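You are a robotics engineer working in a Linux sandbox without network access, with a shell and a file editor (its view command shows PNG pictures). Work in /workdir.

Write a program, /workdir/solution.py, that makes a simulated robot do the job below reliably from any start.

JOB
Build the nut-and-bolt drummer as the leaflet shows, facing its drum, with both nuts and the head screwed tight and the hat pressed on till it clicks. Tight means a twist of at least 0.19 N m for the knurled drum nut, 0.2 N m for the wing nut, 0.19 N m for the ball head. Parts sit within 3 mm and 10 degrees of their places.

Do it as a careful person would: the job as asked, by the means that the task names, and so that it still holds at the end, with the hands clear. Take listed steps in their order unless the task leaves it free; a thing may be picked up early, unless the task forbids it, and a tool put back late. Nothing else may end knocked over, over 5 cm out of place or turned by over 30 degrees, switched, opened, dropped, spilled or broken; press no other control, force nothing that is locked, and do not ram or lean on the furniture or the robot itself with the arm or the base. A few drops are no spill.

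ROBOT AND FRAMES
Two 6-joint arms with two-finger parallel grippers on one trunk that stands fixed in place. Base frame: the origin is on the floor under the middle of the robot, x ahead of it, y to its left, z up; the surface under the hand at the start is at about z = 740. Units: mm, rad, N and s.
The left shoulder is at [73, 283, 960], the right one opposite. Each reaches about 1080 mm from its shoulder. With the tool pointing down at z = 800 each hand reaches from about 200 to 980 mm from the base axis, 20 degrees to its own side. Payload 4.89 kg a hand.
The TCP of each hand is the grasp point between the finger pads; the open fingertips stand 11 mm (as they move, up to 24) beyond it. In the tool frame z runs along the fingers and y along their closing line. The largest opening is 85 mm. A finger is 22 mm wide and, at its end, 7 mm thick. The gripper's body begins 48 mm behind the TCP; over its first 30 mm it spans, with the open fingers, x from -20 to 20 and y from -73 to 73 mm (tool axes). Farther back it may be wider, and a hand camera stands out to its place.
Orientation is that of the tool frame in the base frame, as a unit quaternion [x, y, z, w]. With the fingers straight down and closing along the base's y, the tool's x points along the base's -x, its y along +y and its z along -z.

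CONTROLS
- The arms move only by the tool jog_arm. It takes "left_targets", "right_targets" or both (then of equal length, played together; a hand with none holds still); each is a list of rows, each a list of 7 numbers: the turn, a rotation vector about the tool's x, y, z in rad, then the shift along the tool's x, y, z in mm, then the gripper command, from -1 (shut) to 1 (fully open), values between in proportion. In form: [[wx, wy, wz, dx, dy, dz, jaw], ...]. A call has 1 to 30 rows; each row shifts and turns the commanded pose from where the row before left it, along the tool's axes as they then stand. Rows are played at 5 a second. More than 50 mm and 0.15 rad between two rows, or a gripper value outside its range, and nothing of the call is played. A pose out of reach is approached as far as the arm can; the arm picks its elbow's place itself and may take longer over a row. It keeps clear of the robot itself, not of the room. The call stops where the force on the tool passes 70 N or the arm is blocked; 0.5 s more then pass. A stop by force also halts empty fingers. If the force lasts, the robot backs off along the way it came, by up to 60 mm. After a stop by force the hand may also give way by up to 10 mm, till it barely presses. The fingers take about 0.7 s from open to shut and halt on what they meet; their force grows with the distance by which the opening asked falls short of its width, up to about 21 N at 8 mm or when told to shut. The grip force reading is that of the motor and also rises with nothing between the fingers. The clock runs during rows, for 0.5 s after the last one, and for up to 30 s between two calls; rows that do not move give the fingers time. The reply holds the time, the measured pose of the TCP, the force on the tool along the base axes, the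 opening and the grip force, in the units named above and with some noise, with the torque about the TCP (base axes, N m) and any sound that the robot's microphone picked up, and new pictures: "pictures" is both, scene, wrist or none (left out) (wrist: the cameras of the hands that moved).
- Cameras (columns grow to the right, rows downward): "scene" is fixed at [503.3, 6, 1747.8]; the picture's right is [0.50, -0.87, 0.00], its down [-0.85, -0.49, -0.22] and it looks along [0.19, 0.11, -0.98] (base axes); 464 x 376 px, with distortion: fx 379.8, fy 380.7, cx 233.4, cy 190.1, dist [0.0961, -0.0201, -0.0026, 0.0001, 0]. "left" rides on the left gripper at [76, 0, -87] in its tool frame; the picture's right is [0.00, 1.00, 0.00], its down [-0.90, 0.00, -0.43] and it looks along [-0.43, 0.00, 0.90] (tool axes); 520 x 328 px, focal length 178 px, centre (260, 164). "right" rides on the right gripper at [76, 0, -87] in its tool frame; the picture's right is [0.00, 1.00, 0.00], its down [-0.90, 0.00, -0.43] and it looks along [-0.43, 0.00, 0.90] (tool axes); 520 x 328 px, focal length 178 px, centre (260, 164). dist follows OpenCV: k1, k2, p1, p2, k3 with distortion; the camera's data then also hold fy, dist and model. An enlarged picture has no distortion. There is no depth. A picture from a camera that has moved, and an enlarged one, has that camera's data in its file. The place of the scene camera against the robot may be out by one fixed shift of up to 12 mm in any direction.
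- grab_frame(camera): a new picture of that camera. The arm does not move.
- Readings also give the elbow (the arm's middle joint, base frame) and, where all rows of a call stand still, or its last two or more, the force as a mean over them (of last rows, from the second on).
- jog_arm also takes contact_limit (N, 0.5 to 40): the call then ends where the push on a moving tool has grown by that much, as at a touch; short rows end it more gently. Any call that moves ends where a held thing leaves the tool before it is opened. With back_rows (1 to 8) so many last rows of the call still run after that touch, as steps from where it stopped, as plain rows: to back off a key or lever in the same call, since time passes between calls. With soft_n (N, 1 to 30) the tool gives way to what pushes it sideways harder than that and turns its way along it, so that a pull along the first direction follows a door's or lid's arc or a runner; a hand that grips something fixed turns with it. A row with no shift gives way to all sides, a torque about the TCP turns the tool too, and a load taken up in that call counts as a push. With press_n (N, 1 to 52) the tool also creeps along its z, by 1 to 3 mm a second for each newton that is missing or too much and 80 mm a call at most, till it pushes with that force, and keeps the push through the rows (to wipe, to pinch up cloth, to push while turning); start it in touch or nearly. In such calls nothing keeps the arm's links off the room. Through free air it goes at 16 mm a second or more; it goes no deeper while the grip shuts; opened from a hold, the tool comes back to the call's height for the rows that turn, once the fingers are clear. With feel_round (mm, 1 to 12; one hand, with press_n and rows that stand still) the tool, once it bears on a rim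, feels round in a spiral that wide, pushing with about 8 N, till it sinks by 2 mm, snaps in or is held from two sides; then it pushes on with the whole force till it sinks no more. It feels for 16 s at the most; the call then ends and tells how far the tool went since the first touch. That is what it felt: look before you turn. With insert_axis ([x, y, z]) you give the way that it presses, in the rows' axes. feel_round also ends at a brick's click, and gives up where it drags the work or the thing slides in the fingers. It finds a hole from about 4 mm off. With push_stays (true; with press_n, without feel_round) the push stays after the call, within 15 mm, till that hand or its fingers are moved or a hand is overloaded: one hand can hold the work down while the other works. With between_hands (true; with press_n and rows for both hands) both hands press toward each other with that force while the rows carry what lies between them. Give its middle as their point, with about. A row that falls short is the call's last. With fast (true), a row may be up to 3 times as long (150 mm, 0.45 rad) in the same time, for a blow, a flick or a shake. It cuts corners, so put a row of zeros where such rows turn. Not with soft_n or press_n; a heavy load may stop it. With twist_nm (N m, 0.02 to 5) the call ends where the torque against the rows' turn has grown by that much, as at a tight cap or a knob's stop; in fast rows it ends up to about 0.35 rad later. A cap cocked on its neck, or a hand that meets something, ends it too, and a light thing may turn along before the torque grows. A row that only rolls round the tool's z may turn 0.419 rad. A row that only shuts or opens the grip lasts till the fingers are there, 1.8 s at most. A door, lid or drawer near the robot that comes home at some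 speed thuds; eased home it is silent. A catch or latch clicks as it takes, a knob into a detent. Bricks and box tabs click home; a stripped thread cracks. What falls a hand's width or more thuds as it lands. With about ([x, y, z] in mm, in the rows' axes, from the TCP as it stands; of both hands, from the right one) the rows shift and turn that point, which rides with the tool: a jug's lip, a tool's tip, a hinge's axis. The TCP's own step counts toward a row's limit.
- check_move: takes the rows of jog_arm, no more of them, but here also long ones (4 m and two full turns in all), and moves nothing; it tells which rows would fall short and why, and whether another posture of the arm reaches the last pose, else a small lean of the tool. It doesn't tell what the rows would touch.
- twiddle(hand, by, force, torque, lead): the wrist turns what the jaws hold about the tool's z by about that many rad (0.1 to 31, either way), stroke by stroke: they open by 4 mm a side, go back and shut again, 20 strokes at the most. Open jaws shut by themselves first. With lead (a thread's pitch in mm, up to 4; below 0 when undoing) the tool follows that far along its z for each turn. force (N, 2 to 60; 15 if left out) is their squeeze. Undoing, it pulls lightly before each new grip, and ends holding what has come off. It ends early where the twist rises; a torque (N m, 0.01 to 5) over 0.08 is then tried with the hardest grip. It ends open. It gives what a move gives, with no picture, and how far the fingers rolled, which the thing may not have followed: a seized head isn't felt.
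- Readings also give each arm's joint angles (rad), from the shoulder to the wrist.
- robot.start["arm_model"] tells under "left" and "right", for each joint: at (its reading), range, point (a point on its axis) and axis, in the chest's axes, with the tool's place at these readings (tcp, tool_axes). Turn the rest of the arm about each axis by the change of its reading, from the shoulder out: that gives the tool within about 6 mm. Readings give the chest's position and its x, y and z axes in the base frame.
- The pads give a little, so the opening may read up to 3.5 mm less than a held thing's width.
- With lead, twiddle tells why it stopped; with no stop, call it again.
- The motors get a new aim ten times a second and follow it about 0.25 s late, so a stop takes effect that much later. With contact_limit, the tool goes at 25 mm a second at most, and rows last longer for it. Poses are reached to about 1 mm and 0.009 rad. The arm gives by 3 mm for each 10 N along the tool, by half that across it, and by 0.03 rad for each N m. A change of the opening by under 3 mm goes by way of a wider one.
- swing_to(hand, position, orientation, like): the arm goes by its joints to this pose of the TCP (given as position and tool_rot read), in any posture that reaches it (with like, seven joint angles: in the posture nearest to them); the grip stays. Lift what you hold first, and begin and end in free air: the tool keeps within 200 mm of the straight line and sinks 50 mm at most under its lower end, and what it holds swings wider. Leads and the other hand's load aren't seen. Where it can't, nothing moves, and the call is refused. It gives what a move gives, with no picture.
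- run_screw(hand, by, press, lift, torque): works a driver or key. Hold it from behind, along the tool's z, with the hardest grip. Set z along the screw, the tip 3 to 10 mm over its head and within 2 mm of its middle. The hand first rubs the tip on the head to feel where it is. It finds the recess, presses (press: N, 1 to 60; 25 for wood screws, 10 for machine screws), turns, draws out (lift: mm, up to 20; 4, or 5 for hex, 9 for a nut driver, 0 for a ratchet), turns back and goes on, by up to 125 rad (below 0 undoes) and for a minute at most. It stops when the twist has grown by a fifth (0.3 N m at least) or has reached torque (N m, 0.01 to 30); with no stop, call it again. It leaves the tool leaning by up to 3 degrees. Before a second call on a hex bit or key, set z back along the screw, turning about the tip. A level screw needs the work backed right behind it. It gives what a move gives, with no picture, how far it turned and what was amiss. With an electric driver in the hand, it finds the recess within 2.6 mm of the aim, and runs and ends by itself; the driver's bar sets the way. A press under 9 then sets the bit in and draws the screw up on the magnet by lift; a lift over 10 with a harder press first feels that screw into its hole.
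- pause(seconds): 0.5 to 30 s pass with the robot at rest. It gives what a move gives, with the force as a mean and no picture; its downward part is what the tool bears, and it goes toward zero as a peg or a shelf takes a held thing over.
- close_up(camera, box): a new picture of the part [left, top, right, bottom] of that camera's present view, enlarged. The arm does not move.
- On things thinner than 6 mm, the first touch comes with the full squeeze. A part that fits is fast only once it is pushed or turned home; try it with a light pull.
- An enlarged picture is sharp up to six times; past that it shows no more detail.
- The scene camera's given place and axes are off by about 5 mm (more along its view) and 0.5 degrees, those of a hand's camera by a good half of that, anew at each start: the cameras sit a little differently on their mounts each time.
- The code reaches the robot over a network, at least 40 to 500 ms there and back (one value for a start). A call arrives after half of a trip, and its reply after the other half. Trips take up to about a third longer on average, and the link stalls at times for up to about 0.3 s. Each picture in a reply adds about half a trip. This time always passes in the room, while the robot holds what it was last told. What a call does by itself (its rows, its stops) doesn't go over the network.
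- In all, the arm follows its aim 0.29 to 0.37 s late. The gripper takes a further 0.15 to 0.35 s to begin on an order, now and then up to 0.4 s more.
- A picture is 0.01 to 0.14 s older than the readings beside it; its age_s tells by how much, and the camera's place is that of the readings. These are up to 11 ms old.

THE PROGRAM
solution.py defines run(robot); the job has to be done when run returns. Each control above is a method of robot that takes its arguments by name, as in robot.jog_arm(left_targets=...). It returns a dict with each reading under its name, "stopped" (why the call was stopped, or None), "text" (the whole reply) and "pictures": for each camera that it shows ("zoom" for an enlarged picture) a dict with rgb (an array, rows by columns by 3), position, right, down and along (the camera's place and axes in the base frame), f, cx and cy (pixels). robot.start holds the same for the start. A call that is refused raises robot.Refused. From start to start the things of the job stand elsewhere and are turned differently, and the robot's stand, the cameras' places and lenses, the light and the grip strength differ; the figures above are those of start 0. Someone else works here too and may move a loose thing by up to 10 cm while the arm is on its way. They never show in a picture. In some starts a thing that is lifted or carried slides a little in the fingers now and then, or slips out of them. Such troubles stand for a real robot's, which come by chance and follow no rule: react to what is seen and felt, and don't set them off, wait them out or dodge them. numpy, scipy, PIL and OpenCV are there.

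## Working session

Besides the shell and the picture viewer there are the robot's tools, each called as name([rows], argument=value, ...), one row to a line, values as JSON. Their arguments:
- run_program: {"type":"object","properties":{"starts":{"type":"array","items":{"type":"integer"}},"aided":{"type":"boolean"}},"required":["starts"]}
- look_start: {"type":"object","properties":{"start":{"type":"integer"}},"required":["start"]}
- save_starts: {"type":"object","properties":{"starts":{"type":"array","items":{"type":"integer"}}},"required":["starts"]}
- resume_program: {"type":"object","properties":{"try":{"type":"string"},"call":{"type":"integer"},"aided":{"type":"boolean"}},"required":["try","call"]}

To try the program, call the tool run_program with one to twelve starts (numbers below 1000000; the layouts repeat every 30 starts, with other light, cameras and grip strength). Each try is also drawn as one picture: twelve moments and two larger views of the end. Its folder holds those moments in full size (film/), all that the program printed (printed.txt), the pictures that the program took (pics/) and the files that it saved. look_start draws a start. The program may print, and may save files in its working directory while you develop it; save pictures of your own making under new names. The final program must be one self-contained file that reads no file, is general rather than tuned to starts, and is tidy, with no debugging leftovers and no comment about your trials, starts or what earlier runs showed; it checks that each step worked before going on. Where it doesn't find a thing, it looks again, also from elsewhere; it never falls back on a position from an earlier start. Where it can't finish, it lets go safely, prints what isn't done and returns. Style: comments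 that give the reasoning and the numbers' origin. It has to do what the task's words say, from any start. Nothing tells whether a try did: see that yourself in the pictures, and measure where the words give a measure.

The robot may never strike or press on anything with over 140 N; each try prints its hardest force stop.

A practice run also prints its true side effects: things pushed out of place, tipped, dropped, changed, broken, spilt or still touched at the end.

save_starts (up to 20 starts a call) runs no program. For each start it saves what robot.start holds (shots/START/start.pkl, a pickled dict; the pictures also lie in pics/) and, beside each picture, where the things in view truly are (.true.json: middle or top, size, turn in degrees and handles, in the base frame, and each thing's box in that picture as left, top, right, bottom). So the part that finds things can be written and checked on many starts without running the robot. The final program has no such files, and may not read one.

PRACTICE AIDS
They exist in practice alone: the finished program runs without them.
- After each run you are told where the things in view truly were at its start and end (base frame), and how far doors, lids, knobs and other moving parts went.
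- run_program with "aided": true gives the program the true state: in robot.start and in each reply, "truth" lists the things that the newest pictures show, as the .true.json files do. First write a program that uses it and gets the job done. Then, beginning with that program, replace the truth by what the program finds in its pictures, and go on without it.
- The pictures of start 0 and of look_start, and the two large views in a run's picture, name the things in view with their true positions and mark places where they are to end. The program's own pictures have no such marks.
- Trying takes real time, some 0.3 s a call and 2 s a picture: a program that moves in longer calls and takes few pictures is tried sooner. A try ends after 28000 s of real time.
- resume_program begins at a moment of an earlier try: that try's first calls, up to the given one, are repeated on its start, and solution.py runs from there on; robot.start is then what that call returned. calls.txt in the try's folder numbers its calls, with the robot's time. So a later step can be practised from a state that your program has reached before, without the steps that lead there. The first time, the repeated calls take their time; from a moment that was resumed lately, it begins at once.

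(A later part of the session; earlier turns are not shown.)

```bash
cd /workdir && cat src/a_geometry.py src/b_shape.py src/c_parts.py
```

```text
import itertools
from dataclasses import dataclass
from functools import cached_property, lru_cache

import cv2
import numpy as np
from scipy.ndimage import map_coordinates
from scipy.sparse import csr_matrix
from scipy.spatial import ConvexHull
from scipy.spatial.transform import Rotation

# ----------------------------------------------------------------------------
# Rigid motions. A pose is a 4 x 4 matrix; lengths are in mm, angles in rad.
# ----------------------------------------------------------------------------

X, Y, Z = np.eye(3)
DEG = np.pi / 180


def unit(v):
    v = np.asarray(v, float)
    return v / (np.linalg.norm(v, axis=-1, keepdims=True) + 1e-12)


def dot(a, b):
    return np.einsum("...i,...i->...", a, b)


def pose(rotation=np.eye(3), position=(0, 0, 0)):
    T = np.eye(4)
    T[:3, :3], T[:3, 3] = rotation, position
    return T


def shift(v):
    return pose(position=v)


def turn(rotvec):
    return pose(cv2.Rodrigues(np.asarray(rotvec, float))[0])


def inverse(T):
    return pose(T[:3, :3].T, -T[:3, :3].T @ T[:3, 3])


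def apply(T, points):
    return np.asarray(points) @ T[:3, :3].T + T[:3, 3]


def rotvec_of(T):
    return Rotation.from_matrix(T[:3, :3]).as_rotvec()


def turn_about(point, rotvec):
    return shift(point) @ turn(rotvec) @ shift(-np.asarray(point))


def angle(a, b):
    return np.arccos(np.clip(dot(unit(a), unit(b)), -1, 1))


def square_to(v):
    """Some unit vector at right angles to v."""
    return unit(np.cross(v, X if abs(unit(v)[0]) < 0.8 else Y))


def swing(a, b):
    """The rotation vector of the shortest turn from direction a to direction b."""
    axis = np.cross(unit(a), unit(b))
    return angle(a, b) * (unit(axis) if np.linalg.norm(axis) > 1e-9 else square_to(a))


def heading(azimuth, tilt=np.pi / 2):
    """The unit vector that leans from the vertical by tilt toward azimuth."""
    return np.array([np.cos(azimuth) * np.sin(tilt), np.sin(azimuth) * np.sin(tilt), np.cos(tilt)])


def sphere_points(n):
    """n directions spread evenly (a Fibonacci spiral)."""
    k = np.arange(n) + 0.5
    return heading(k * np.pi * (3 - 5 ** 0.5), np.arccos(1 - 2 * k / n)).T


def lattice(*axes):
    return np.stack(np.meshgrid(*axes, indexing="ij"), -1).reshape(-1, len(axes))


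# ----------------------------------------------------------------------------
# Shapes: solids that know which of their edges a camera sees.
# ----------------------------------------------------------------------------

def polygon_depth(points, polygon):
    """How far 2-D points lie inside a polygon (below 0: outside)."""
    nearest = np.full(len(points), np.inf)
    inside = np.zeros(len(points), bool)
    for a, b in zip(polygon, np.roll(polygon, -1, 0)):
        d, e = points - a, b - a
        t = np.clip(d @ e / (e @ e + 1e-12), 0, 1)
        nearest = np.minimum(nearest, np.hypot(*(d - t[:, None] * e).T))
        if e[1]:
            inside ^= ((d[:, 1] < 0) != (d[:, 1] < e[1])) & (d[:, 0] < d[:, 1] * e[0] / e[1])
    return np.where(inside, nearest, -nearest)


def regular(n, across_flats):
    """A regular polygon with a flat facing +x."""
    return heading((np.arange(n) + 0.5) * 2 * np.pi / n, np.full(n, np.pi / 2))[:2].T \
        * across_flats / 2 / np.cos(np.pi / n)


def rectangle(x0, x1, y0, y1):
    return np.array([(x0, y0), (x1, y0), (x1, y1), (x0, y1)], float)


class Shape:
    """A union of simple solids, less its bores.

    Sharp edges are kept as sample points. Round surfaces are kept as rings
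    and balls, since their outline depends on where the camera is.
    """

    def __init__(self, spacing=1.0, voxel=0.5):
        self.spacing, self.voxel = spacing, voxel
        self.weight = 1.0                   # how much the edges that are added next count
        self.creases = np.zeros((0, 7))     # point, tangent, length
        self.rings = np.zeros((0, 9))       # centre, axis, radius, flare, length
        self.balls = []                     # centre, half axes, lowest z, highest z
        self.solids, self.bores = [], []    # depth functions
        self.extremes = []

    def _samples(self, length):
        n = max(1, round(self.weight * length / self.spacing))
        return (np.arange(n)[:, None] + 0.5) / n, self.weight * length / n

    @staticmethod
    def _grown(table, t, *columns):
        return np.vstack([table, np.hstack([c + 0 * t for c in columns])])

    def line(self, a, b):
        a, b = np.array(a, float), np.array(b, float)
        t, step = self._samples(np.linalg.norm(b - a))
        self.creases = self._grown(self.creases, t, a + t * (b - a), unit(b - a), step)
        return self

    def circle(self, centre, radius):
        t, step = self._samples(2 * np.pi * radius)
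        out = np.cos(2 * np.pi * t) * X + np.sin(2 * np.pi * t) * Y
        self.creases = self._grown(self.creases, t, centre + radius * out, np.cross(Z, out), step)
        return self

    def cone(self, a, b, ra, rb):
        length = np.linalg.norm(b - a)
        t, step = self._samples(np.hypot(length, rb - ra))
        self.rings = self._grown(self.rings, t, a + t * (b - a), unit(b - a),
                                 ra + t * (rb - ra), (rb - ra) / length, step)

    def lathe(self, profile, at=(0, 0)):
        """A solid turned about a vertical axis; profile lists (radius, z) from the bottom up."""
        foot = np.array([*at, 0.0])
        path = np.array([(0, profile[0][1]), *profile, (0, profile[-1][1])], float)
        for before, here, after in zip(path, path[1:], path[2:]):
            if angle(here - before, after - here) > 35 * DEG:
                self.circle(foot + here[1] * Z, here[0])
            if after[1] > here[1]:
                self.cone(foot + here[1] * Z, foot + after[1] * Z, here[0], after[0])
        section = np.vstack([path[1:-1], path[-2:0:-1] * (-1, 1)])
        self.solids.append(lambda p: polygon_depth(
            np.c_[np.hypot(*(p - foot)[:, :2].T), p[:, 2]], section))
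        self.extremes += [foot + (r, r, z) for r, z in section]
        return self

    def prism(self, polygon, z0, z1, frame=np.eye(4), bore=False):
        """A polygon drawn out along the z of frame; as a bore it is cut out instead."""
        polygon = np.array(polygon, float)
        for a, b in zip(polygon, np.roll(polygon, -1, 0)):
            low, high, low_next, high_next = apply(frame, [(*a, z0), (*a, z1), (*b, z0), (*b, z1)])
            self.line(low, low_next).line(high, high_next)
            if not bore:
                self.line(low, high)
                self.extremes += [low, high]

        def depth(p):
            p = apply(inverse(frame), p)
            along = np.minimum(p[:, 2] - z0, z1 - p[:, 2]) + (5 if bore else 0)
            return np.minimum(polygon_depth(p[:, :2], polygon), along)
        (self.bores if bore else self.solids).append(depth)
        return self

    def drill(self, diameter, z0, z1):
        """A round hole along z, right through."""
        self.bores.append(lambda p: diameter / 2 - np.hypot(p[:, 0], p[:, 1]))
        return self.circle(z0 * Z, diameter / 2).circle(z1 * Z, diameter / 2)

    def wire(self, path, radius):
        path = np.array(path, float)
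        for a, b in zip(path, path[1:]):
            self.cone(a, b, radius, radius)

            def depth(p, a=a, e=b - a):
                t = np.clip((p - a) @ e / (e @ e), 0, 1)
                return radius - np.linalg.norm(p - a - t[:, None] * e, axis=1)
            self.solids.append(depth)
        self.extremes += [path.min(0) - radius, path.max(0) + radius]
        return self

    def ball(self, centre, half_axes, z0=-np.inf, z1=np.inf):
        """A ball or an egg, cut off flat below z0 and above z1."""
        centre, half_axes = np.array(centre, float), np.ones(3) * half_axes
        self.balls.append((centre, half_axes, z0, z1))
        self.solids.append(lambda p: np.minimum(
            (1 - np.linalg.norm((p - centre) / half_axes, axis=1)) * half_axes.min(),
            np.minimum(p[:, 2] - z0, z1 - p[:, 2])))
        self.extremes += [centre - half_axes, centre + half_axes]
        return self

    def depth(self, points):
        """How far points lie inside the material."""
        depth = np.full(len(points), -np.inf)
        for solid in self.solids:
            depth = np.maximum(depth, solid(points))
        for bore in self.bores:
            depth = np.minimum(depth, -bore(points))
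        return depth

    @cached_property
    def grid(self):
        """The corner and the depths of a voxel grid with an empty border."""
        low = np.min(self.extremes, 0) - 2 * self.voxel
        axes = [np.arange(a, b + 3 * self.voxel, self.voxel)
                for a, b in zip(low, np.max(self.extremes, 0))]
        return low, self.depth(lattice(*axes)).reshape([len(a) for a in axes]).astype(np.float32)

    @cached_property
    def skin(self):
        """Points all over the surface."""
        low, depth = self.grid
        return low + self.voxel * np.argwhere((depth > -0.3 * self.voxel) & (depth < 0.7 * self.voxel))

    @cached_property
    def middle(self):
        """The middle of the bounding box."""
        return (self.skin.min(0) + self.skin.max(0)) / 2

    @cached_property
    def radius(self):
        return np.linalg.norm(self.skin - self.middle, axis=1).max()

    @cached_property
    def corners(self):
        """The corners of the convex hull."""
        return self.skin[ConvexHull(self.skin).vertices]

    def hides(self, points, eye):
        """Whether material lies between each point and the eye (all in the shape's frame)."""
        low, depth = self.grid
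        size = np.array(depth.shape)
        start = ((points - low) / self.voxel + 0.5).astype(np.float32)
        way = (unit(eye - points) + 1e-6).astype(np.float32)
        # Only the stretch of each ray inside the grid is walked.
        a, b = (0.1 - start) / way, (size.astype(np.float32) - 0.1 - start) / way
        enter, leave = np.maximum(np.minimum(a, b).max(1), 0), np.maximum(a, b).min(1)
        crosses = enter < leave
        steps = np.linspace(0, 1, 48, dtype=np.float32) ** 1.4
        t = enter[crosses, None] + (leave - enter)[crosses, None] * steps
        i, j, k = ((start[crosses, c, None] + way[crosses, c, None] * t).astype(np.int32)
                   for c in range(3))
        hidden = np.zeros(len(points), bool)
        # A ray that only grazes the surface, as at an outline, is not stopped.
        hidden[crosses] = depth.take((i * size[1] + j) * size[2] + k, mode="clip").max(1) \
            > 0.75 * self.voxel
        return hidden

    def all_edges(self, eye):
        """Rows of (point, tangent, length) for creases and outlines, hidden ones too."""
        rows = [self.creases]
        centre, axis = self.rings[:, :3], self.rings[:, 3:6]
        radius, flare, length = self.rings[:, 6:].T
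        height = dot(eye - centre, axis)
        toward = eye - centre - height[:, None] * axis
        # A cone's outline is where its surface normal is square to the line of sight.
        cos = (radius + flare * height) / (np.linalg.norm(toward, axis=1) + 1e-9)
        toward = unit(toward)
        aside = np.cross(axis, toward) * np.sqrt(np.clip(1 - cos ** 2, 0, 1))[:, None]
        for sign in (1, -1):
            out = toward * cos[:, None] + sign * aside
            rows.append(np.c_[centre + radius[:, None] * out, unit(axis + flare[:, None] * out),
                              length][abs(cos) < 1])
        for centre, half_axes, z0, z1 in self.balls:
            e = (eye - centre) / half_axes
            t, step = self._samples(2 * np.pi * half_axes.mean())
            u = square_to(e)
            v = np.cross(unit(e), u)
            cos, sin = np.cos(2 * np.pi * t), np.sin(2 * np.pi * t)
            p = centre + half_axes * (e / (e @ e) + (cos * u + sin * v) * np.sqrt(1 - 1 / (e @ e)))
            rows.append(np.c_[p, unit(half_axes * (cos * v - sin * u)), step + 0 * t]
                        [(p[:, 2] > z0) & (p[:, 2] < z1)])
        return np.vstack(rows)

    def edges(self, eye):
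        """The rows of the edges that the eye sees."""
        rows = self.all_edges(eye)
        rows = rows[~self.hides(rows[:, :3], eye)]
        # An edge just round the corner lies too shallow for the voxels; interpolation finds it.
        low, depth = self.grid
        ahead = rows[:, :3] + 2 * self.voxel * unit(eye - rows[:, :3])
        return rows[map_coordinates(depth, (ahead - low).T / self.voxel, order=1) < 0.1 * self.voxel]



# ----------------------------------------------------------------------------
# The kit. Sizes were measured by fitting these shapes to close-ups. Each part's
# z runs up its bore from its underside; its x is the way the drummer faces.
# ----------------------------------------------------------------------------

FIGURE, DRUM, CYMBAL = (-55.0, 106.0), (12.0, 54.0), (60.0, 87.0)   # posts: x on the base, height
PLATE, SHOULDER = 8.0, 96.4     # tops of the base plate and of the figure post's square stretch
HEAD_PEG = (FIGURE[0], 129.4)   # the hat's post, once the head is on
LEAFLET_LEAN = shift(5 * Z) @ turn(-Y * 60 * DEG)
MAT = (245.0, 600.0, 11.0)
PEGS = [(-70, 245, 9, 36), (20, 255, 9, 38), (0, 135, 5, 12), (75, 90, 3, 8),   # x, y, radius, height
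        (-70, -235, 7, 12), (15, -235, 7, 14)]


def plate(shape):
    return shape.prism(rectangle(-79.7, 79.7, -35.8, 35.8), 0, 7.6)


def base_shape():
    shape = Shape(1.0, 1.0).prism(regular(4, 7.9) + (FIGURE[0], 0), 7.6, SHOULDER)
    for (x, top), foot in ((FIGURE, SHOULDER), (DRUM, 7.6), (CYMBAL, 7.6)):
        shape.lathe([(2.95, foot), (2.95, top - 1.76), (2.0, top)], (x, 0))
    shape.weight = 0.25     # the plate's edges are rounded, so they are less exact
    return plate(shape)


def solid():
    return Shape(1.0, 0.7)


def hub():
    """The hex nut with the square hole that the legs and the arms are fixed to."""
    return solid().prism(regular(6, 21.4), 0, 12.05).prism(regular(4, 8.7), 0, 12.05, bore=True)


def leg_shape():
    shape = hub()
    for side in np.array([(1, 1, 1), (1, -1, 1)]):
        shape.wire(side * [(8, 4.57, 6.75), (29.78, 15.21, 6.5), (30.22, 17.06, -22)], 2.64)
        shape.ball(side * (34.68, 17.98, -22.89), (7.26, 4.53, 2.95))
    return shape


def arm_shape():
    shape = hub()
    for *limb, hand, tip in ([(1.9, 10, 6.9), (13.9, 24.2, -2.9), (32.8, 19.2, -8.2), (56, 17.7, -26.1)],
                             [(1.9, -10, 6.9), (12.1, -23.8, -3.2), (31.6, -19, -11), (55.1, -16.1, -29.1)]):
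        shape.wire([*limb, hand], 2.26).ball(hand, 3.8).wire([hand, tip], 1.15)
    return shape


def spring_shape():
    t = np.linspace(0, 1, 109)      # nine coils of twelve straight bits each
    helix = 8.13 * heading(18 * np.pi * t, np.pi / 2 + 0 * t).T + np.outer(1.84 + 34.4 * t, Z)
    shape = solid().wire(helix[:13], 1.84).wire(helix[-13:], 1.84)
    # The inner coils all look alike, so the ends and the outline must decide the pose.
    shape.weight = 1.5
    shape.cone(3 * Z, 35 * Z, 9.8, 9.8)
    shape.weight = 0.2
    return shape.wire(helix[12:-12], 1.84)


def wing_shape():
    shape = solid().lathe([(6.46, 0), (6.46, 9.84)]).drill(6.5, 0, 9.84)
    wing = np.array([(6, 1.0), (12.69, 6.04), (16.25, 14.05), (13.34, 18.11), (6, 10.7)])
    for side in (1, -1):
        shape.prism(wing * (side, 1), -1.31, 1.31, turn(X * np.pi / 2))
    return shape


def head_shape():
    return solid().lathe([(6.93, 0), (6.93, 6)]).circle(3.05 * Z, 6.93).circle(0 * Z, 3.15) \
        .ball(14.55 * Z, 13.43, 0, 25.5).circle(25.5 * Z, 7.77).lathe([(2.95, 22), (2.95, 30.8), (2.2, 31.4)])


def hat_shape():
    return solid().lathe([(15.98, 0), (15.98, 1.53)]).prism(regular(6, 18.18), 1.53, 8.19) \
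        .lathe([(9.5, 8.2), (8.69, 11.5), (5, 13.3), (0.5, 14)]).circle(0 * Z, 3.2)


def knurled_shape():
    shape = solid().lathe([(7.1, 0), (7.1, 5), (12.1, 5), (12.1, 13.93)]).drill(6.45, 0, 13.93)
    shape.weight = 0.4      # the ridges only show where they catch the light
    for ridge in regular(24, 24.3):
        shape.line((*ridge, 5), (*ridge, 13.93))
    return shape


def stool_shape():
    return solid().prism(regular(6, 23.8), 0, 28).drill(11.9, 0, 28)


def drum_shape():
    return solid().lathe([(20.96, 0), (20.96, 35.9), (19.3, 35.9), (19.3, 3)]).drill(7, 0, 3)


def skin_shape():
    return solid().lathe([(22, 0), (22, 3)]).drill(7, 0, 3)


def tube_shape():
    return solid().lathe([(6, 0), (6, 70)]).drill(7, 0, 70)


def cymbal_shape():
    return solid().lathe([(24, 0.5), (8, 3.4), (5.5, 4.7)]).drill(7, 3.7, 4.7)


def mat_shape():
    """The mat, from the middle of its top, with its fixed wooden pegs."""
    shape = Shape(4.0, 2.0).prism(rectangle(-MAT[0] / 2, MAT[0] / 2, -MAT[1] / 2, MAT[1] / 2), -MAT[2], 0)
    for x, y, radius, height in PEGS:
        shape.lathe([(radius, 0), (radius, height)], (x, y))
    return shape


def leaflet_shape():
    """An A3 board that leans back, from the table under the middle of its lower edge."""
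    shape = Shape(6.0, 4.0).prism(rectangle(0, 297, -210, 210), -1, 0, LEAFLET_LEAN)
    shape.weight = 0        # the room under it has no edges, but is out of sight
    return shape.prism([(0, -8), (148, -8), (148, 260), (0, 3)], -209, 209, turn(X * np.pi / 2))


def waist(width, z0, z1, azimuths=range(0, 180, 15), x=0.0, shaky=0.0):
    """Pinches across the bore, where the pads touch the part from z0 up to z1.

    A pinch is (frame, width, length, cost of being shaky); the frame's y is the
    closing line and its z the line of touch.
    """
    return [(shift((x, 0, (z0 + z1) / 2)) @ turn(Z * (a - 90) * DEG), width, z1 - z0, shaky) for a in azimuths]


def ends(height, diameter):
    """The pinch along the bore, for a part that lies too close beside something."""
    return [(shift(Z * height / 2) @ turn(X * np.pi / 2), height, diameter, 0.5)]


FLATS = (0, 60, 120)


@dataclass(eq=False)
class Part:
    name: str
    shape: Shape
    post: tuple
    seat: float                 # height of its underside over the mat once it is in place
    pinches: list
    fold: int = 0               # how often it looks the same in a full turn (0: round)
    yaws: tuple = tuple(range(0, 360, 15))      # the ways it may face once it is in place
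    reversible: bool = False    # both ends are alike
    mouth: float = 0.0          # height of the bore's lower end over its underside
    twist: float = 0.0          # N m that make it tight, if it is screwed on
    snaps: bool = False         # it is pressed on till it clicks

    @cached_property
    def stencils(self):
        return Stencils(self.shape, self.fold)

    @cached_property
    def cloud(self):
        """About 1500 points of its surface."""
        return self.shape.skin[::len(self.shape.skin) // 1500 + 1]

    @property
    def reach(self):
        """How far it goes down its post."""
        return self.post[1] - self.seat - self.mouth

    def middle(self, T):
        return apply(T, self.shape.middle)

    def righted(self, T):
        """The same pose, with a reversible part's higher end named its top."""
        return T @ turn_about(self.shape.middle, X * np.pi) if self.reversible and T[2, 2] < 0 else T


def kit():
    """The parts in the order of the leaflet's steps 2 to 13."""
    round_the_ball = [(shift(14.55 * Z) @ turn(Z * a * DEG) @ turn(X * 25 * DEG), 26.9, 0, 0.3) for a in range(0, 360, 30)]
    return [
        Part("copper drum", drum_shape(), DRUM, 8, waist(42, 0, 36) + ends(36, 40)),
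        Part("drum skin", skin_shape(), DRUM, 44, waist(44, 0, 3), reversible=True),
        Part("knurled drum nut", knurled_shape(), DRUM, 47, waist(24.4, 5, 14) + ends(14, 14), twist=0.19),
        Part("cymbal tube", tube_shape(), CYMBAL, 8, waist(12, 0, 70) + ends(70, 12), reversible=True),
        Part("cymbal", cymbal_shape(), CYMBAL, 75, waist(48, 0, 1), mouth=3),
        Part("wing nut", wing_shape(), CYMBAL, 80, waist(13, 0, 9.8, [90]) + waist(32.5, 14, 14, [0]),
             fold=2, twist=0.2),
        Part("long stool nut", stool_shape(), FIGURE, 8, waist(23.8, 0, 28, FLATS) + ends(28, 23)
             + waist(27.5, 0, 28, (30, 90, 150), shaky=0.5), fold=6, yaws=tuple(range(0, 360, 60)), reversible=True),
        Part("leg piece", leg_shape(), FIGURE, 36, waist(21.4, 0, 12, FLATS) + waist(24.7, 0, 12, [90]),
             fold=1, yaws=(0,)),
        Part("body spring", spring_shape(), FIGURE, 48, waist(20, 2, 36) + ends(38, 16), fold=1, reversible=True),
        Part("arm piece", arm_shape(), FIGURE, 86, waist(21.4, 0, 12, FLATS) + waist(52.9, -3, -3, [89], x=13, shaky=1),
             fold=1, yaws=(0,)),
        Part("ball head", head_shape(), FIGURE, 98, waist(26.9, 14.55, 14.55) + round_the_ball + ends(31.4, 4),
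             twist=0.19),
        Part("hat", hat_shape(), HEAD_PEG, 123.5, waist(18.6, 1.5, 8.2, FLATS) + waist(32, 0, 1.5),
             fold=6, yaws=tuple(range(0, 360, 60)), snaps=True)]
```

```bash
cd /workdir && cat src/d_vision.py src/d_z_search.py
```

```text
# ----------------------------------------------------------------------------
# Fitting shapes to pictures. The steel mirrors whatever it lies on, so its
# colour tells little; its edges, seen from several sides, fix its pose.
# ----------------------------------------------------------------------------

# Mixes relative changes of R, G and B into brightness and two colour contrasts.
# Colour counts more, because shadows change the brightness alone.
CONTRASTS = np.array([[1 / 3, 1.2, 0], [1 / 3, -1.2, 0.9], [1 / 3, 0, -0.9]], np.float32)
DARK = 20.0     # grey levels added before dividing, so that grain in the dark is no edge


class View:
    """A picture with the pose of its camera and the things known to block its sight."""

    def __init__(self, picture, bias, correction, blockers):
        self.rgb = np.asarray(picture["rgb"], np.float32)
        axes = np.column_stack([picture[k] for k in ("right", "down", "along")])
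        self.given = pose(Rotation.from_matrix(axes).as_matrix(), picture["position"] - bias)
        self.camera = self.given @ correction
        self.f = picture["f"]
        self.centre = np.array([picture["cx"], picture["cy"]]) - 0.5    # to array indices
        self.size = np.array(self.rgb.shape[1::-1])
        self.blockers = list(blockers)      # (shape, pose)
        self._blurred = {}

    @property
    def eye(self):
        return self.camera[:3, 3]

    def blurred(self, sigma):
        sigma = max(0.8, round(sigma * 2) / 2)
        if sigma not in self._blurred:
            self._blurred[sigma] = cv2.GaussianBlur(self.rgb, (0, 0), sigma)
        return self._blurred[sigma]

    def project(self, points):
        """Pixels and depths of points."""
        q = (points - self.eye) @ self.camera[:3, :3]
        depth = np.maximum(q[..., 2], 1e-3)
        return self.centre + self.f * q[..., :2] / depth[..., None], depth

    def ground(self, pixels, z):
        """Where the rays through pixels meet the level z."""
        rays = np.c_[(pixels - self.centre) / self.f, np.ones(len(pixels))] @ self.camera[:3, :3].T
        return self.eye + rays * ((z - self.eye[2]) / np.minimum(rays[:, 2:], -1e-3))

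    def shows(self, points):
        pixels, _ = self.project(points)
        shown = ((pixels > 2) & (pixels < self.size - 3)).all(1)
        for shape, T in self.blockers:
            back = inverse(T)
            shown[shown] = ~shape.hides(apply(back, points[shown]), apply(back, self.eye))
        return shown

    def trace(self, points, tangents, lengths):
        """For edge samples: pixel, normal in the picture, mm per pixel, length as seen."""
        pixels, depth = self.project(points)
        along = (self.project(points + 0.01 * tangents)[0] - pixels) * 100
        scale = depth / self.f
        seen = lengths * np.linalg.norm(along, axis=-1) * scale
        return pixels, unit(along)[..., ::-1] * (1, -1), scale, seen

    def outline(self, shape, T):
        """The edge points of the shape at pose T that this view shows, and their trace."""
        rows = shape.edges(apply(inverse(T), self.eye))
        points = apply(T, rows[:, :3])
        shown = self.shows(points)
        return points[shown], *self.trace(points[shown], rows[shown, 3:6] @ T[:3, :3].T, rows[shown, 6])

    def contrast(self, pixels, normals, offsets, sigma):
        """The height of the step in the picture, as a share, at offsets along the normals."""
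        step = offsets[1] - offsets[0]
        wider = np.r_[offsets[0] - step, offsets, offsets[-1] + step]
        where = (pixels[:, None] + normals[:, None] * wider[:, None]).astype(np.float32)
        colours = cv2.remap(self.blurred(sigma), where, None, cv2.INTER_LINEAR,
                            borderMode=cv2.BORDER_REPLICATE)
        slope = (colours[:, 2:] - colours[:, :-2]) / (colours.mean(1, keepdims=True) + DARK) @ CONTRASTS
        # A step blurred by s pixels has the slope 1 / (2.5 s); the lens adds about 1 pixel.
        return np.sqrt(dot(slope, slope)) * (2.5 * np.hypot(sigma, 1) / (2 * step))

    def peaks(self, pixels, normals, offsets, sigma):
        """The step heights along the normals, and the trust that an edge lies at each offset."""
        height = self.contrast(pixels, normals, offsets, sigma)
        # Sharpening leaves a faint echo beside a strong edge; that is no edge.
        peak = (height >= cv2.dilate(height, np.ones((1, 3)))) & (height > 0.5 * cv2.dilate(height, np.ones((1, 9))))
        peak[:, [0, -1]] = False
        return height, peak * height ** 2 / (height ** 2 + np.float32(0.15 ** 2))

    def nearest_edges(self, pixels, normals, reach):
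        """For each sample the way (pixels) to the likeliest edge in reach, and the trust in it."""
        step = max(0.7, reach / 8)
        half = max(4, int(round(reach / step)))
        offsets = np.arange(-half, half + 1) * step
        height, trust = self.peaks(pixels, normals, offsets, min(0.8 * step, 3))
        best = np.argmax(trust * np.exp(-0.5 * (offsets / (0.6 * half * step)) ** 2), 1).clip(1)
        row = np.arange(len(best))
        left, mid, right = (height[row, best + k] for k in (-1, 0, 1))
        between = 0.5 * (left - right) / np.minimum(left - 2 * mid + right, -1e-6)
        return offsets[best] + step * np.clip(between, -0.5, 0.5), trust[row, best]

    def across(self, pixels, normals):
        """The directions in space that move edge points along their normals in the picture."""
        return np.c_[normals, -dot(normals, pixels - self.centre) / self.f] @ self.camera[:3, :3].T

    def misfit(self, shape, T, reach):
        """Edge points, the direction and way (mm) each should move, its length and its trust."""
        points, pixels, normals, scale, seen = self.outline(shape, T)
        if not len(points):
            return points, points, seen, seen, seen
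        reach = max(reach, 2.5 * scale.mean())
        way, trust = self.nearest_edges(pixels, normals, reach / scale.mean())
        way = way * scale
        return points, self.across(pixels, normals), way, seen, trust / (1 + (way / (0.3 * reach)) ** 2)


def support(shape, T, views):
    """The share of the shape's edges that the views bear out: over 0.3 if right, 0.1 by chance."""
    seen, trust = np.hstack([view.misfit(shape, T, 0.8)[3:] for view in views])
    return seen @ trust / (seen.sum() + 10)


def moved(T, centre, twist):
    """The pose T after a turn about centre and a shift."""
    return shift(twist[3:]) @ turn_about(centre, twist[:3]) @ T


def fit(shape, T, views, reaches=(1.2, 0.9, 0.7, 0.6), prior=None):
    """Move the shape from pose T until its edges lie on the nearest ones in the views.

    Each round looks for edges within its reach (mm). A prior (pose, 6 x 6
    stiffness for turn and shift of the middle) pulls toward that pose.
    """
    damping = np.diag([0.3 * shape.radius ** 2] * 3 + [1.0] * 3) * 0.3
    for reach in reaches:
        middle = apply(T, shape.middle)
        A, b = damping.copy(), np.zeros(6)
        for view in views:
            points, across, way, seen, trust = view.misfit(shape, T, reach)
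            J = np.c_[np.cross(points - middle, across), across]
            A += J.T * (seen * trust) @ J
            b += J.T * (seen * trust) @ way
        if prior is not None:
            wanted, stiffness = prior
            A += stiffness
            b += stiffness @ np.r_[rotvec_of(wanted @ inverse(T)), apply(wanted, shape.middle) - middle]
        T = moved(T, middle, np.linalg.solve(A, b))
    return T


def stiffness(turns, shifts):
    """The prior for a pose that is known to within these turns and shifts along the base axes."""
    return np.diag(0.3 / np.r_[turns * np.ones(3), shifts * np.ones(3)] ** 2)


STANDING = stiffness(np.array([0.005, 0.005, 5]) * DEG, np.array([10, 10, 0.01]))   # it can only slide


def fit_camera(shape, T, views, correction, reaches):
    """As fit(), but the camera's seat on its mount is an unknown as well."""
    for reach in reaches:
        A, b = np.diag([2e4, 2e4, 100, .1, .1, .1] + [3e3] * 3 + [.1] * 3), np.zeros(12)    # damping
        for view in views:
            view.camera = view.given @ correction
            points, across, way, seen, trust = view.misfit(shape, T, reach)
            axes = view.camera[:3, :3]
            J = np.c_[np.cross(points - T[:3, 3], across), across,
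                      -np.cross(points - view.eye, across) @ axes, -across @ axes]
            A += J.T * (seen * trust) @ J
            b += J.T * (seen * trust) @ way
        step = np.linalg.solve(A, b)
        T, correction = moved(T, T[:3, 3], step[:6]), correction @ shift(step[9:]) @ turn(step[6:9])
    return T, correction


def shake(shape, T, views, reach):
    """Find the best pose within about reach mm of T by random trials that narrow down.

    Gleams and shadows run beside the true edges, and fit() alone would cling to them.
    """
    middle, step = apply(T, shape.middle), 0.08 * reach
    offsets = np.arange(-25, 26) * step
    rates, trusts = [], []
    for view in views:
        points, pixels, normals, scale, seen = view.outline(shape, T)
        if len(points):
            across = view.across(pixels, normals) * (scale.mean() / scale)[:, None]
            rates.append(np.c_[np.cross(points - middle, across), across])
            trusts.append(view.peaks(pixels, normals, offsets / scale.mean(), 0.6 * step / scale.mean())[1]
                          * seen[:, None].astype(np.float32))
    if not rates:
        return T
    rates, trusts = np.vstack(rates), np.vstack(trusts)
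    every = len(rates) // 500 + 1
    rates, trusts = rates[::every], trusts[::every]
    # Trials are drawn so that the edges move about equally far whichever way the pose does.
    stiff = rates.T @ rates / len(rates) + 0.03 * np.diag([0.3 * shape.radius ** 2] * 3 + [1.0] * 3)
    spread = np.linalg.inv(np.linalg.cholesky(stiff))
    random, best = np.random.default_rng(0), np.zeros((1, 6))
    starts = np.arange(len(rates), dtype=np.int32) * len(offsets)
    for size in 0.3 * reach * 0.72 ** np.arange(8):
        smooth = cv2.GaussianBlur(trusts, (0, 1), max(0.9, 0.6 * size / step))
        trials = np.vstack([best, random.choice(best, 300) + size * random.normal(size=(300, 6)) @ spread])
        cells = ((trials / step).astype(np.float32) @ rates.T.astype(np.float32) + 25.5).clip(0, 50)
        best = trials[np.argsort(-smooth.take(starts + cells.astype(np.int32)).sum(1))[:8]]
    return moved(T, middle, best[0])


SLOPES = 8      # edge directions told apart in the coarse searches


def slope_of(tangents):
    return np.rint(np.arctan2(tangents[..., 1], tangents[..., 0]) / np.pi * SLOPES).astype(int) % SLOPES


def edges_by_slope(rgb, spread):
    """For each direction (in array axes), how clearly such an edge runs within about spread pixels."""
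    gx, gy = np.gradient(np.log(rgb + DARK) @ CONTRASTS, axis=(0, 1))
    strength = dot(gx, gx) + dot(gy, gy)
    maps = []
    for slope in np.arange(SLOPES) * np.pi / SLOPES:
        across = gy * np.float32(np.cos(slope)) - gx * np.float32(np.sin(slope))
        clear = (dot(across, across) / (strength + 1e-9)) ** 4 * strength / (strength + 0.05 ** 2)
        maps.append(cv2.GaussianBlur(cv2.dilate(clear, np.ones((spread + 1,) * 2)), (0, 0), 0.4 * spread))
    # Where edges run every way, as on the spring or in print, any shape would match.
    return np.array(maps) - 0.7 * np.mean(maps, 0)


def slide(shape, T, view, reach, yaws, step=4.0):
    """Find a shape that stands as at T, but up to reach mm aside and turned by one of the yaws."""
    maps = edges_by_slope(view.blurred(0.8), 2)
    shifts = lattice(*[np.arange(-reach, reach + 1, step)] * 2, [0])
    found = []
    for yaw in yaws:
        turned = turn_about(T[:3, 3], Z * yaw) @ T
        points, _, normals, _, _ = view.outline(shape, turned)
        some = slice(None, None, len(points) // 150 + 1)
        pixels = np.rint(view.project(points[some] + shifts[:, None])[0].clip(0, view.size - 1)).astype(int)
        match = maps[slope_of(normals[some] * (1, -1)), pixels[..., 1], pixels[..., 0]].sum(1) \
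            / (pixels.shape[1] + 1)
        found.append((match.max(), shift(shifts[match.argmax()]) @ turned))
    return max(found, key=lambda item: item[0])[1]


class Stencils:
    """A shape's edges from all sides and at all rolls, to find it in any pose without a guess.

    The stencils are coarse, as they only have to bring the shape within reach of fit().
    """

    TURNS = 30      # steps in a full turn
    HALF = 14       # cells from the shape's middle to its farthest point
    SLACK = 12      # cells by which the middle may lie off the place that is searched
    POINTS = 64     # edge points in a stencil

    def __init__(self, shape, fold, distance=290):
        self.shape, self.cell = shape, shape.radius / (self.HALF - 0.6)
        self.step = 2 * np.pi / self.TURNS
        self.counts = np.array([self.TURNS // (fold or self.TURNS), self.TURNS // 2, self.TURNS])
        # Euler angles of the camera in the shape's frame: azimuth, polar angle, roll.
        self.cameras = Rotation.from_euler("ZYZ", (lattice(*map(range, self.counts)) + 0.5) * self.step)
        columns, width = [], 2 * self.HALF + 1
        for rolled in self.cameras.as_matrix().reshape(-1, self.TURNS, 3, 3):
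            rows = shape.edges(shape.middle + distance * rolled[0, :, 2])
            length = np.cumsum(rows[:, 6] * np.linalg.norm(rows[:, 3:6] @ rolled[0, :, :2], axis=1))
            rows = rows[np.searchsorted(length, (np.arange(self.POINTS) + 0.5) / self.POINTS * length[-1])]
            points, tangents = (rows[:, :3] - shape.middle) @ rolled, rows[:, 3:6] @ rolled
            cells = np.rint(points[..., :2] / (1 - points[..., 2:] / distance) / self.cell) + self.HALF
            columns.append(((slope_of(tangents) * width + cells[..., 0]) * width + cells[..., 1]).astype(np.int32))
        columns = np.concatenate(columns).ravel()
        self.matrix = csr_matrix((np.full(len(columns), 1 / self.POINTS, np.float32), columns,
                                  np.arange(0, len(columns) + 1, self.POINTS)),
                                 shape=(len(self.cameras), SLOPES * width ** 2))

    def edge_maps(self, view, frame, fine=4):
        """For each edge direction, how clearly such an edge runs near each cell of the frame's plane."""
        n = (2 * (self.HALF + self.SLACK) + 1) * fine
        ticks = (np.arange(n) - (n - 1) / 2) * self.cell / fine
        pixels, depth = view.project(apply(frame, lattice(ticks, ticks, [0])))
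        patch = cv2.remap(view.blurred(0.8 * self.cell / fine * view.f / depth.mean()),
                          pixels.reshape(n, n, 2).astype(np.float32), None, cv2.INTER_LINEAR,
                          borderMode=cv2.BORDER_REPLICATE)
        return np.array([cv2.resize(edges, (n // fine,) * 2, interpolation=cv2.INTER_AREA)
                         for edges in edges_by_slope(patch, fine)])

    def guesses(self, views, place, floors, count):
        """The likeliest poses near place, as (match, pose), no two of them alike.

        floors are the lowest and the highest level that the shape could rest on there.
        """
        offsets = lattice(*[np.arange(-self.SLACK, self.SLACK + 1.0)] * 3)
        offsets = offsets[np.linalg.norm(offsets, axis=1) <= self.SLACK]
        frames = [shift(place) @ turn(swing(Z, view.eye - place)) for view in views]
        matches, cells = [], []
        for view, frame in zip(views, frames):
            windows = np.lib.stride_tricks.sliding_window_view(
                self.edge_maps(view, frame), (2 * self.SLACK + 1,) * 2, (1, 2))
            match = self.matrix @ windows.reshape(self.matrix.shape[1], -1)
            # Each stencil in the first view stands for an orientation, and so for one in this view.
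            angles = (self.cameras * Rotation.from_matrix((inverse(frames[0]) @ frame)[:3, :3])).as_euler("ZYZ")
            matches.append(match[np.ravel_multi_index((angles // self.step).astype(int).T, self.counts, "wrap")])
            cells.append((np.rint(offsets @ frame[:3, :2]).astype(int) + self.SLACK) @ (2 * self.SLACK + 1, 1))
        hopeful = np.argsort(-sum(match.max(1) for match in matches))[:300]
        total = sum(match[hopeful][:, cell] for match, cell in zip(matches, cells)) / len(views)
        turns = frames[0][:3, :3] @ self.cameras[hopeful].inv().as_matrix()
        lowest = (turns[:, 2] @ (self.shape.corners - self.shape.middle).T).min(1)[:, None] \
            + place[2] + self.cell * offsets[:, 2]
        total -= 0.025 * (abs(lowest - lowest.clip(*floors)) - 1 - self.cell).clip(0, 4)
        found = []
        for k in np.argsort(-total.max(1)):
            T = pose(turns[k], place + self.cell * offsets[total[k].argmax()]) @ shift(-self.shape.middle)
            if not any(self.alike(T, other) for _, other in found):
                found.append((total[k].max(), T))
                if len(found) == count:
                    break
        return found

    def alike(self, a, b):
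        change = inverse(a) @ b
        period = self.counts[0] * self.step
        spin = (np.arctan2(change[1, 0], change[0, 0]) + period / 2) % period - period / 2
        return max(angle(change[:3, 2], Z), abs(spin)) < 1.7 * self.step \
            and np.linalg.norm(apply(change, self.shape.middle) - self.shape.middle) < 3 * self.cell
```

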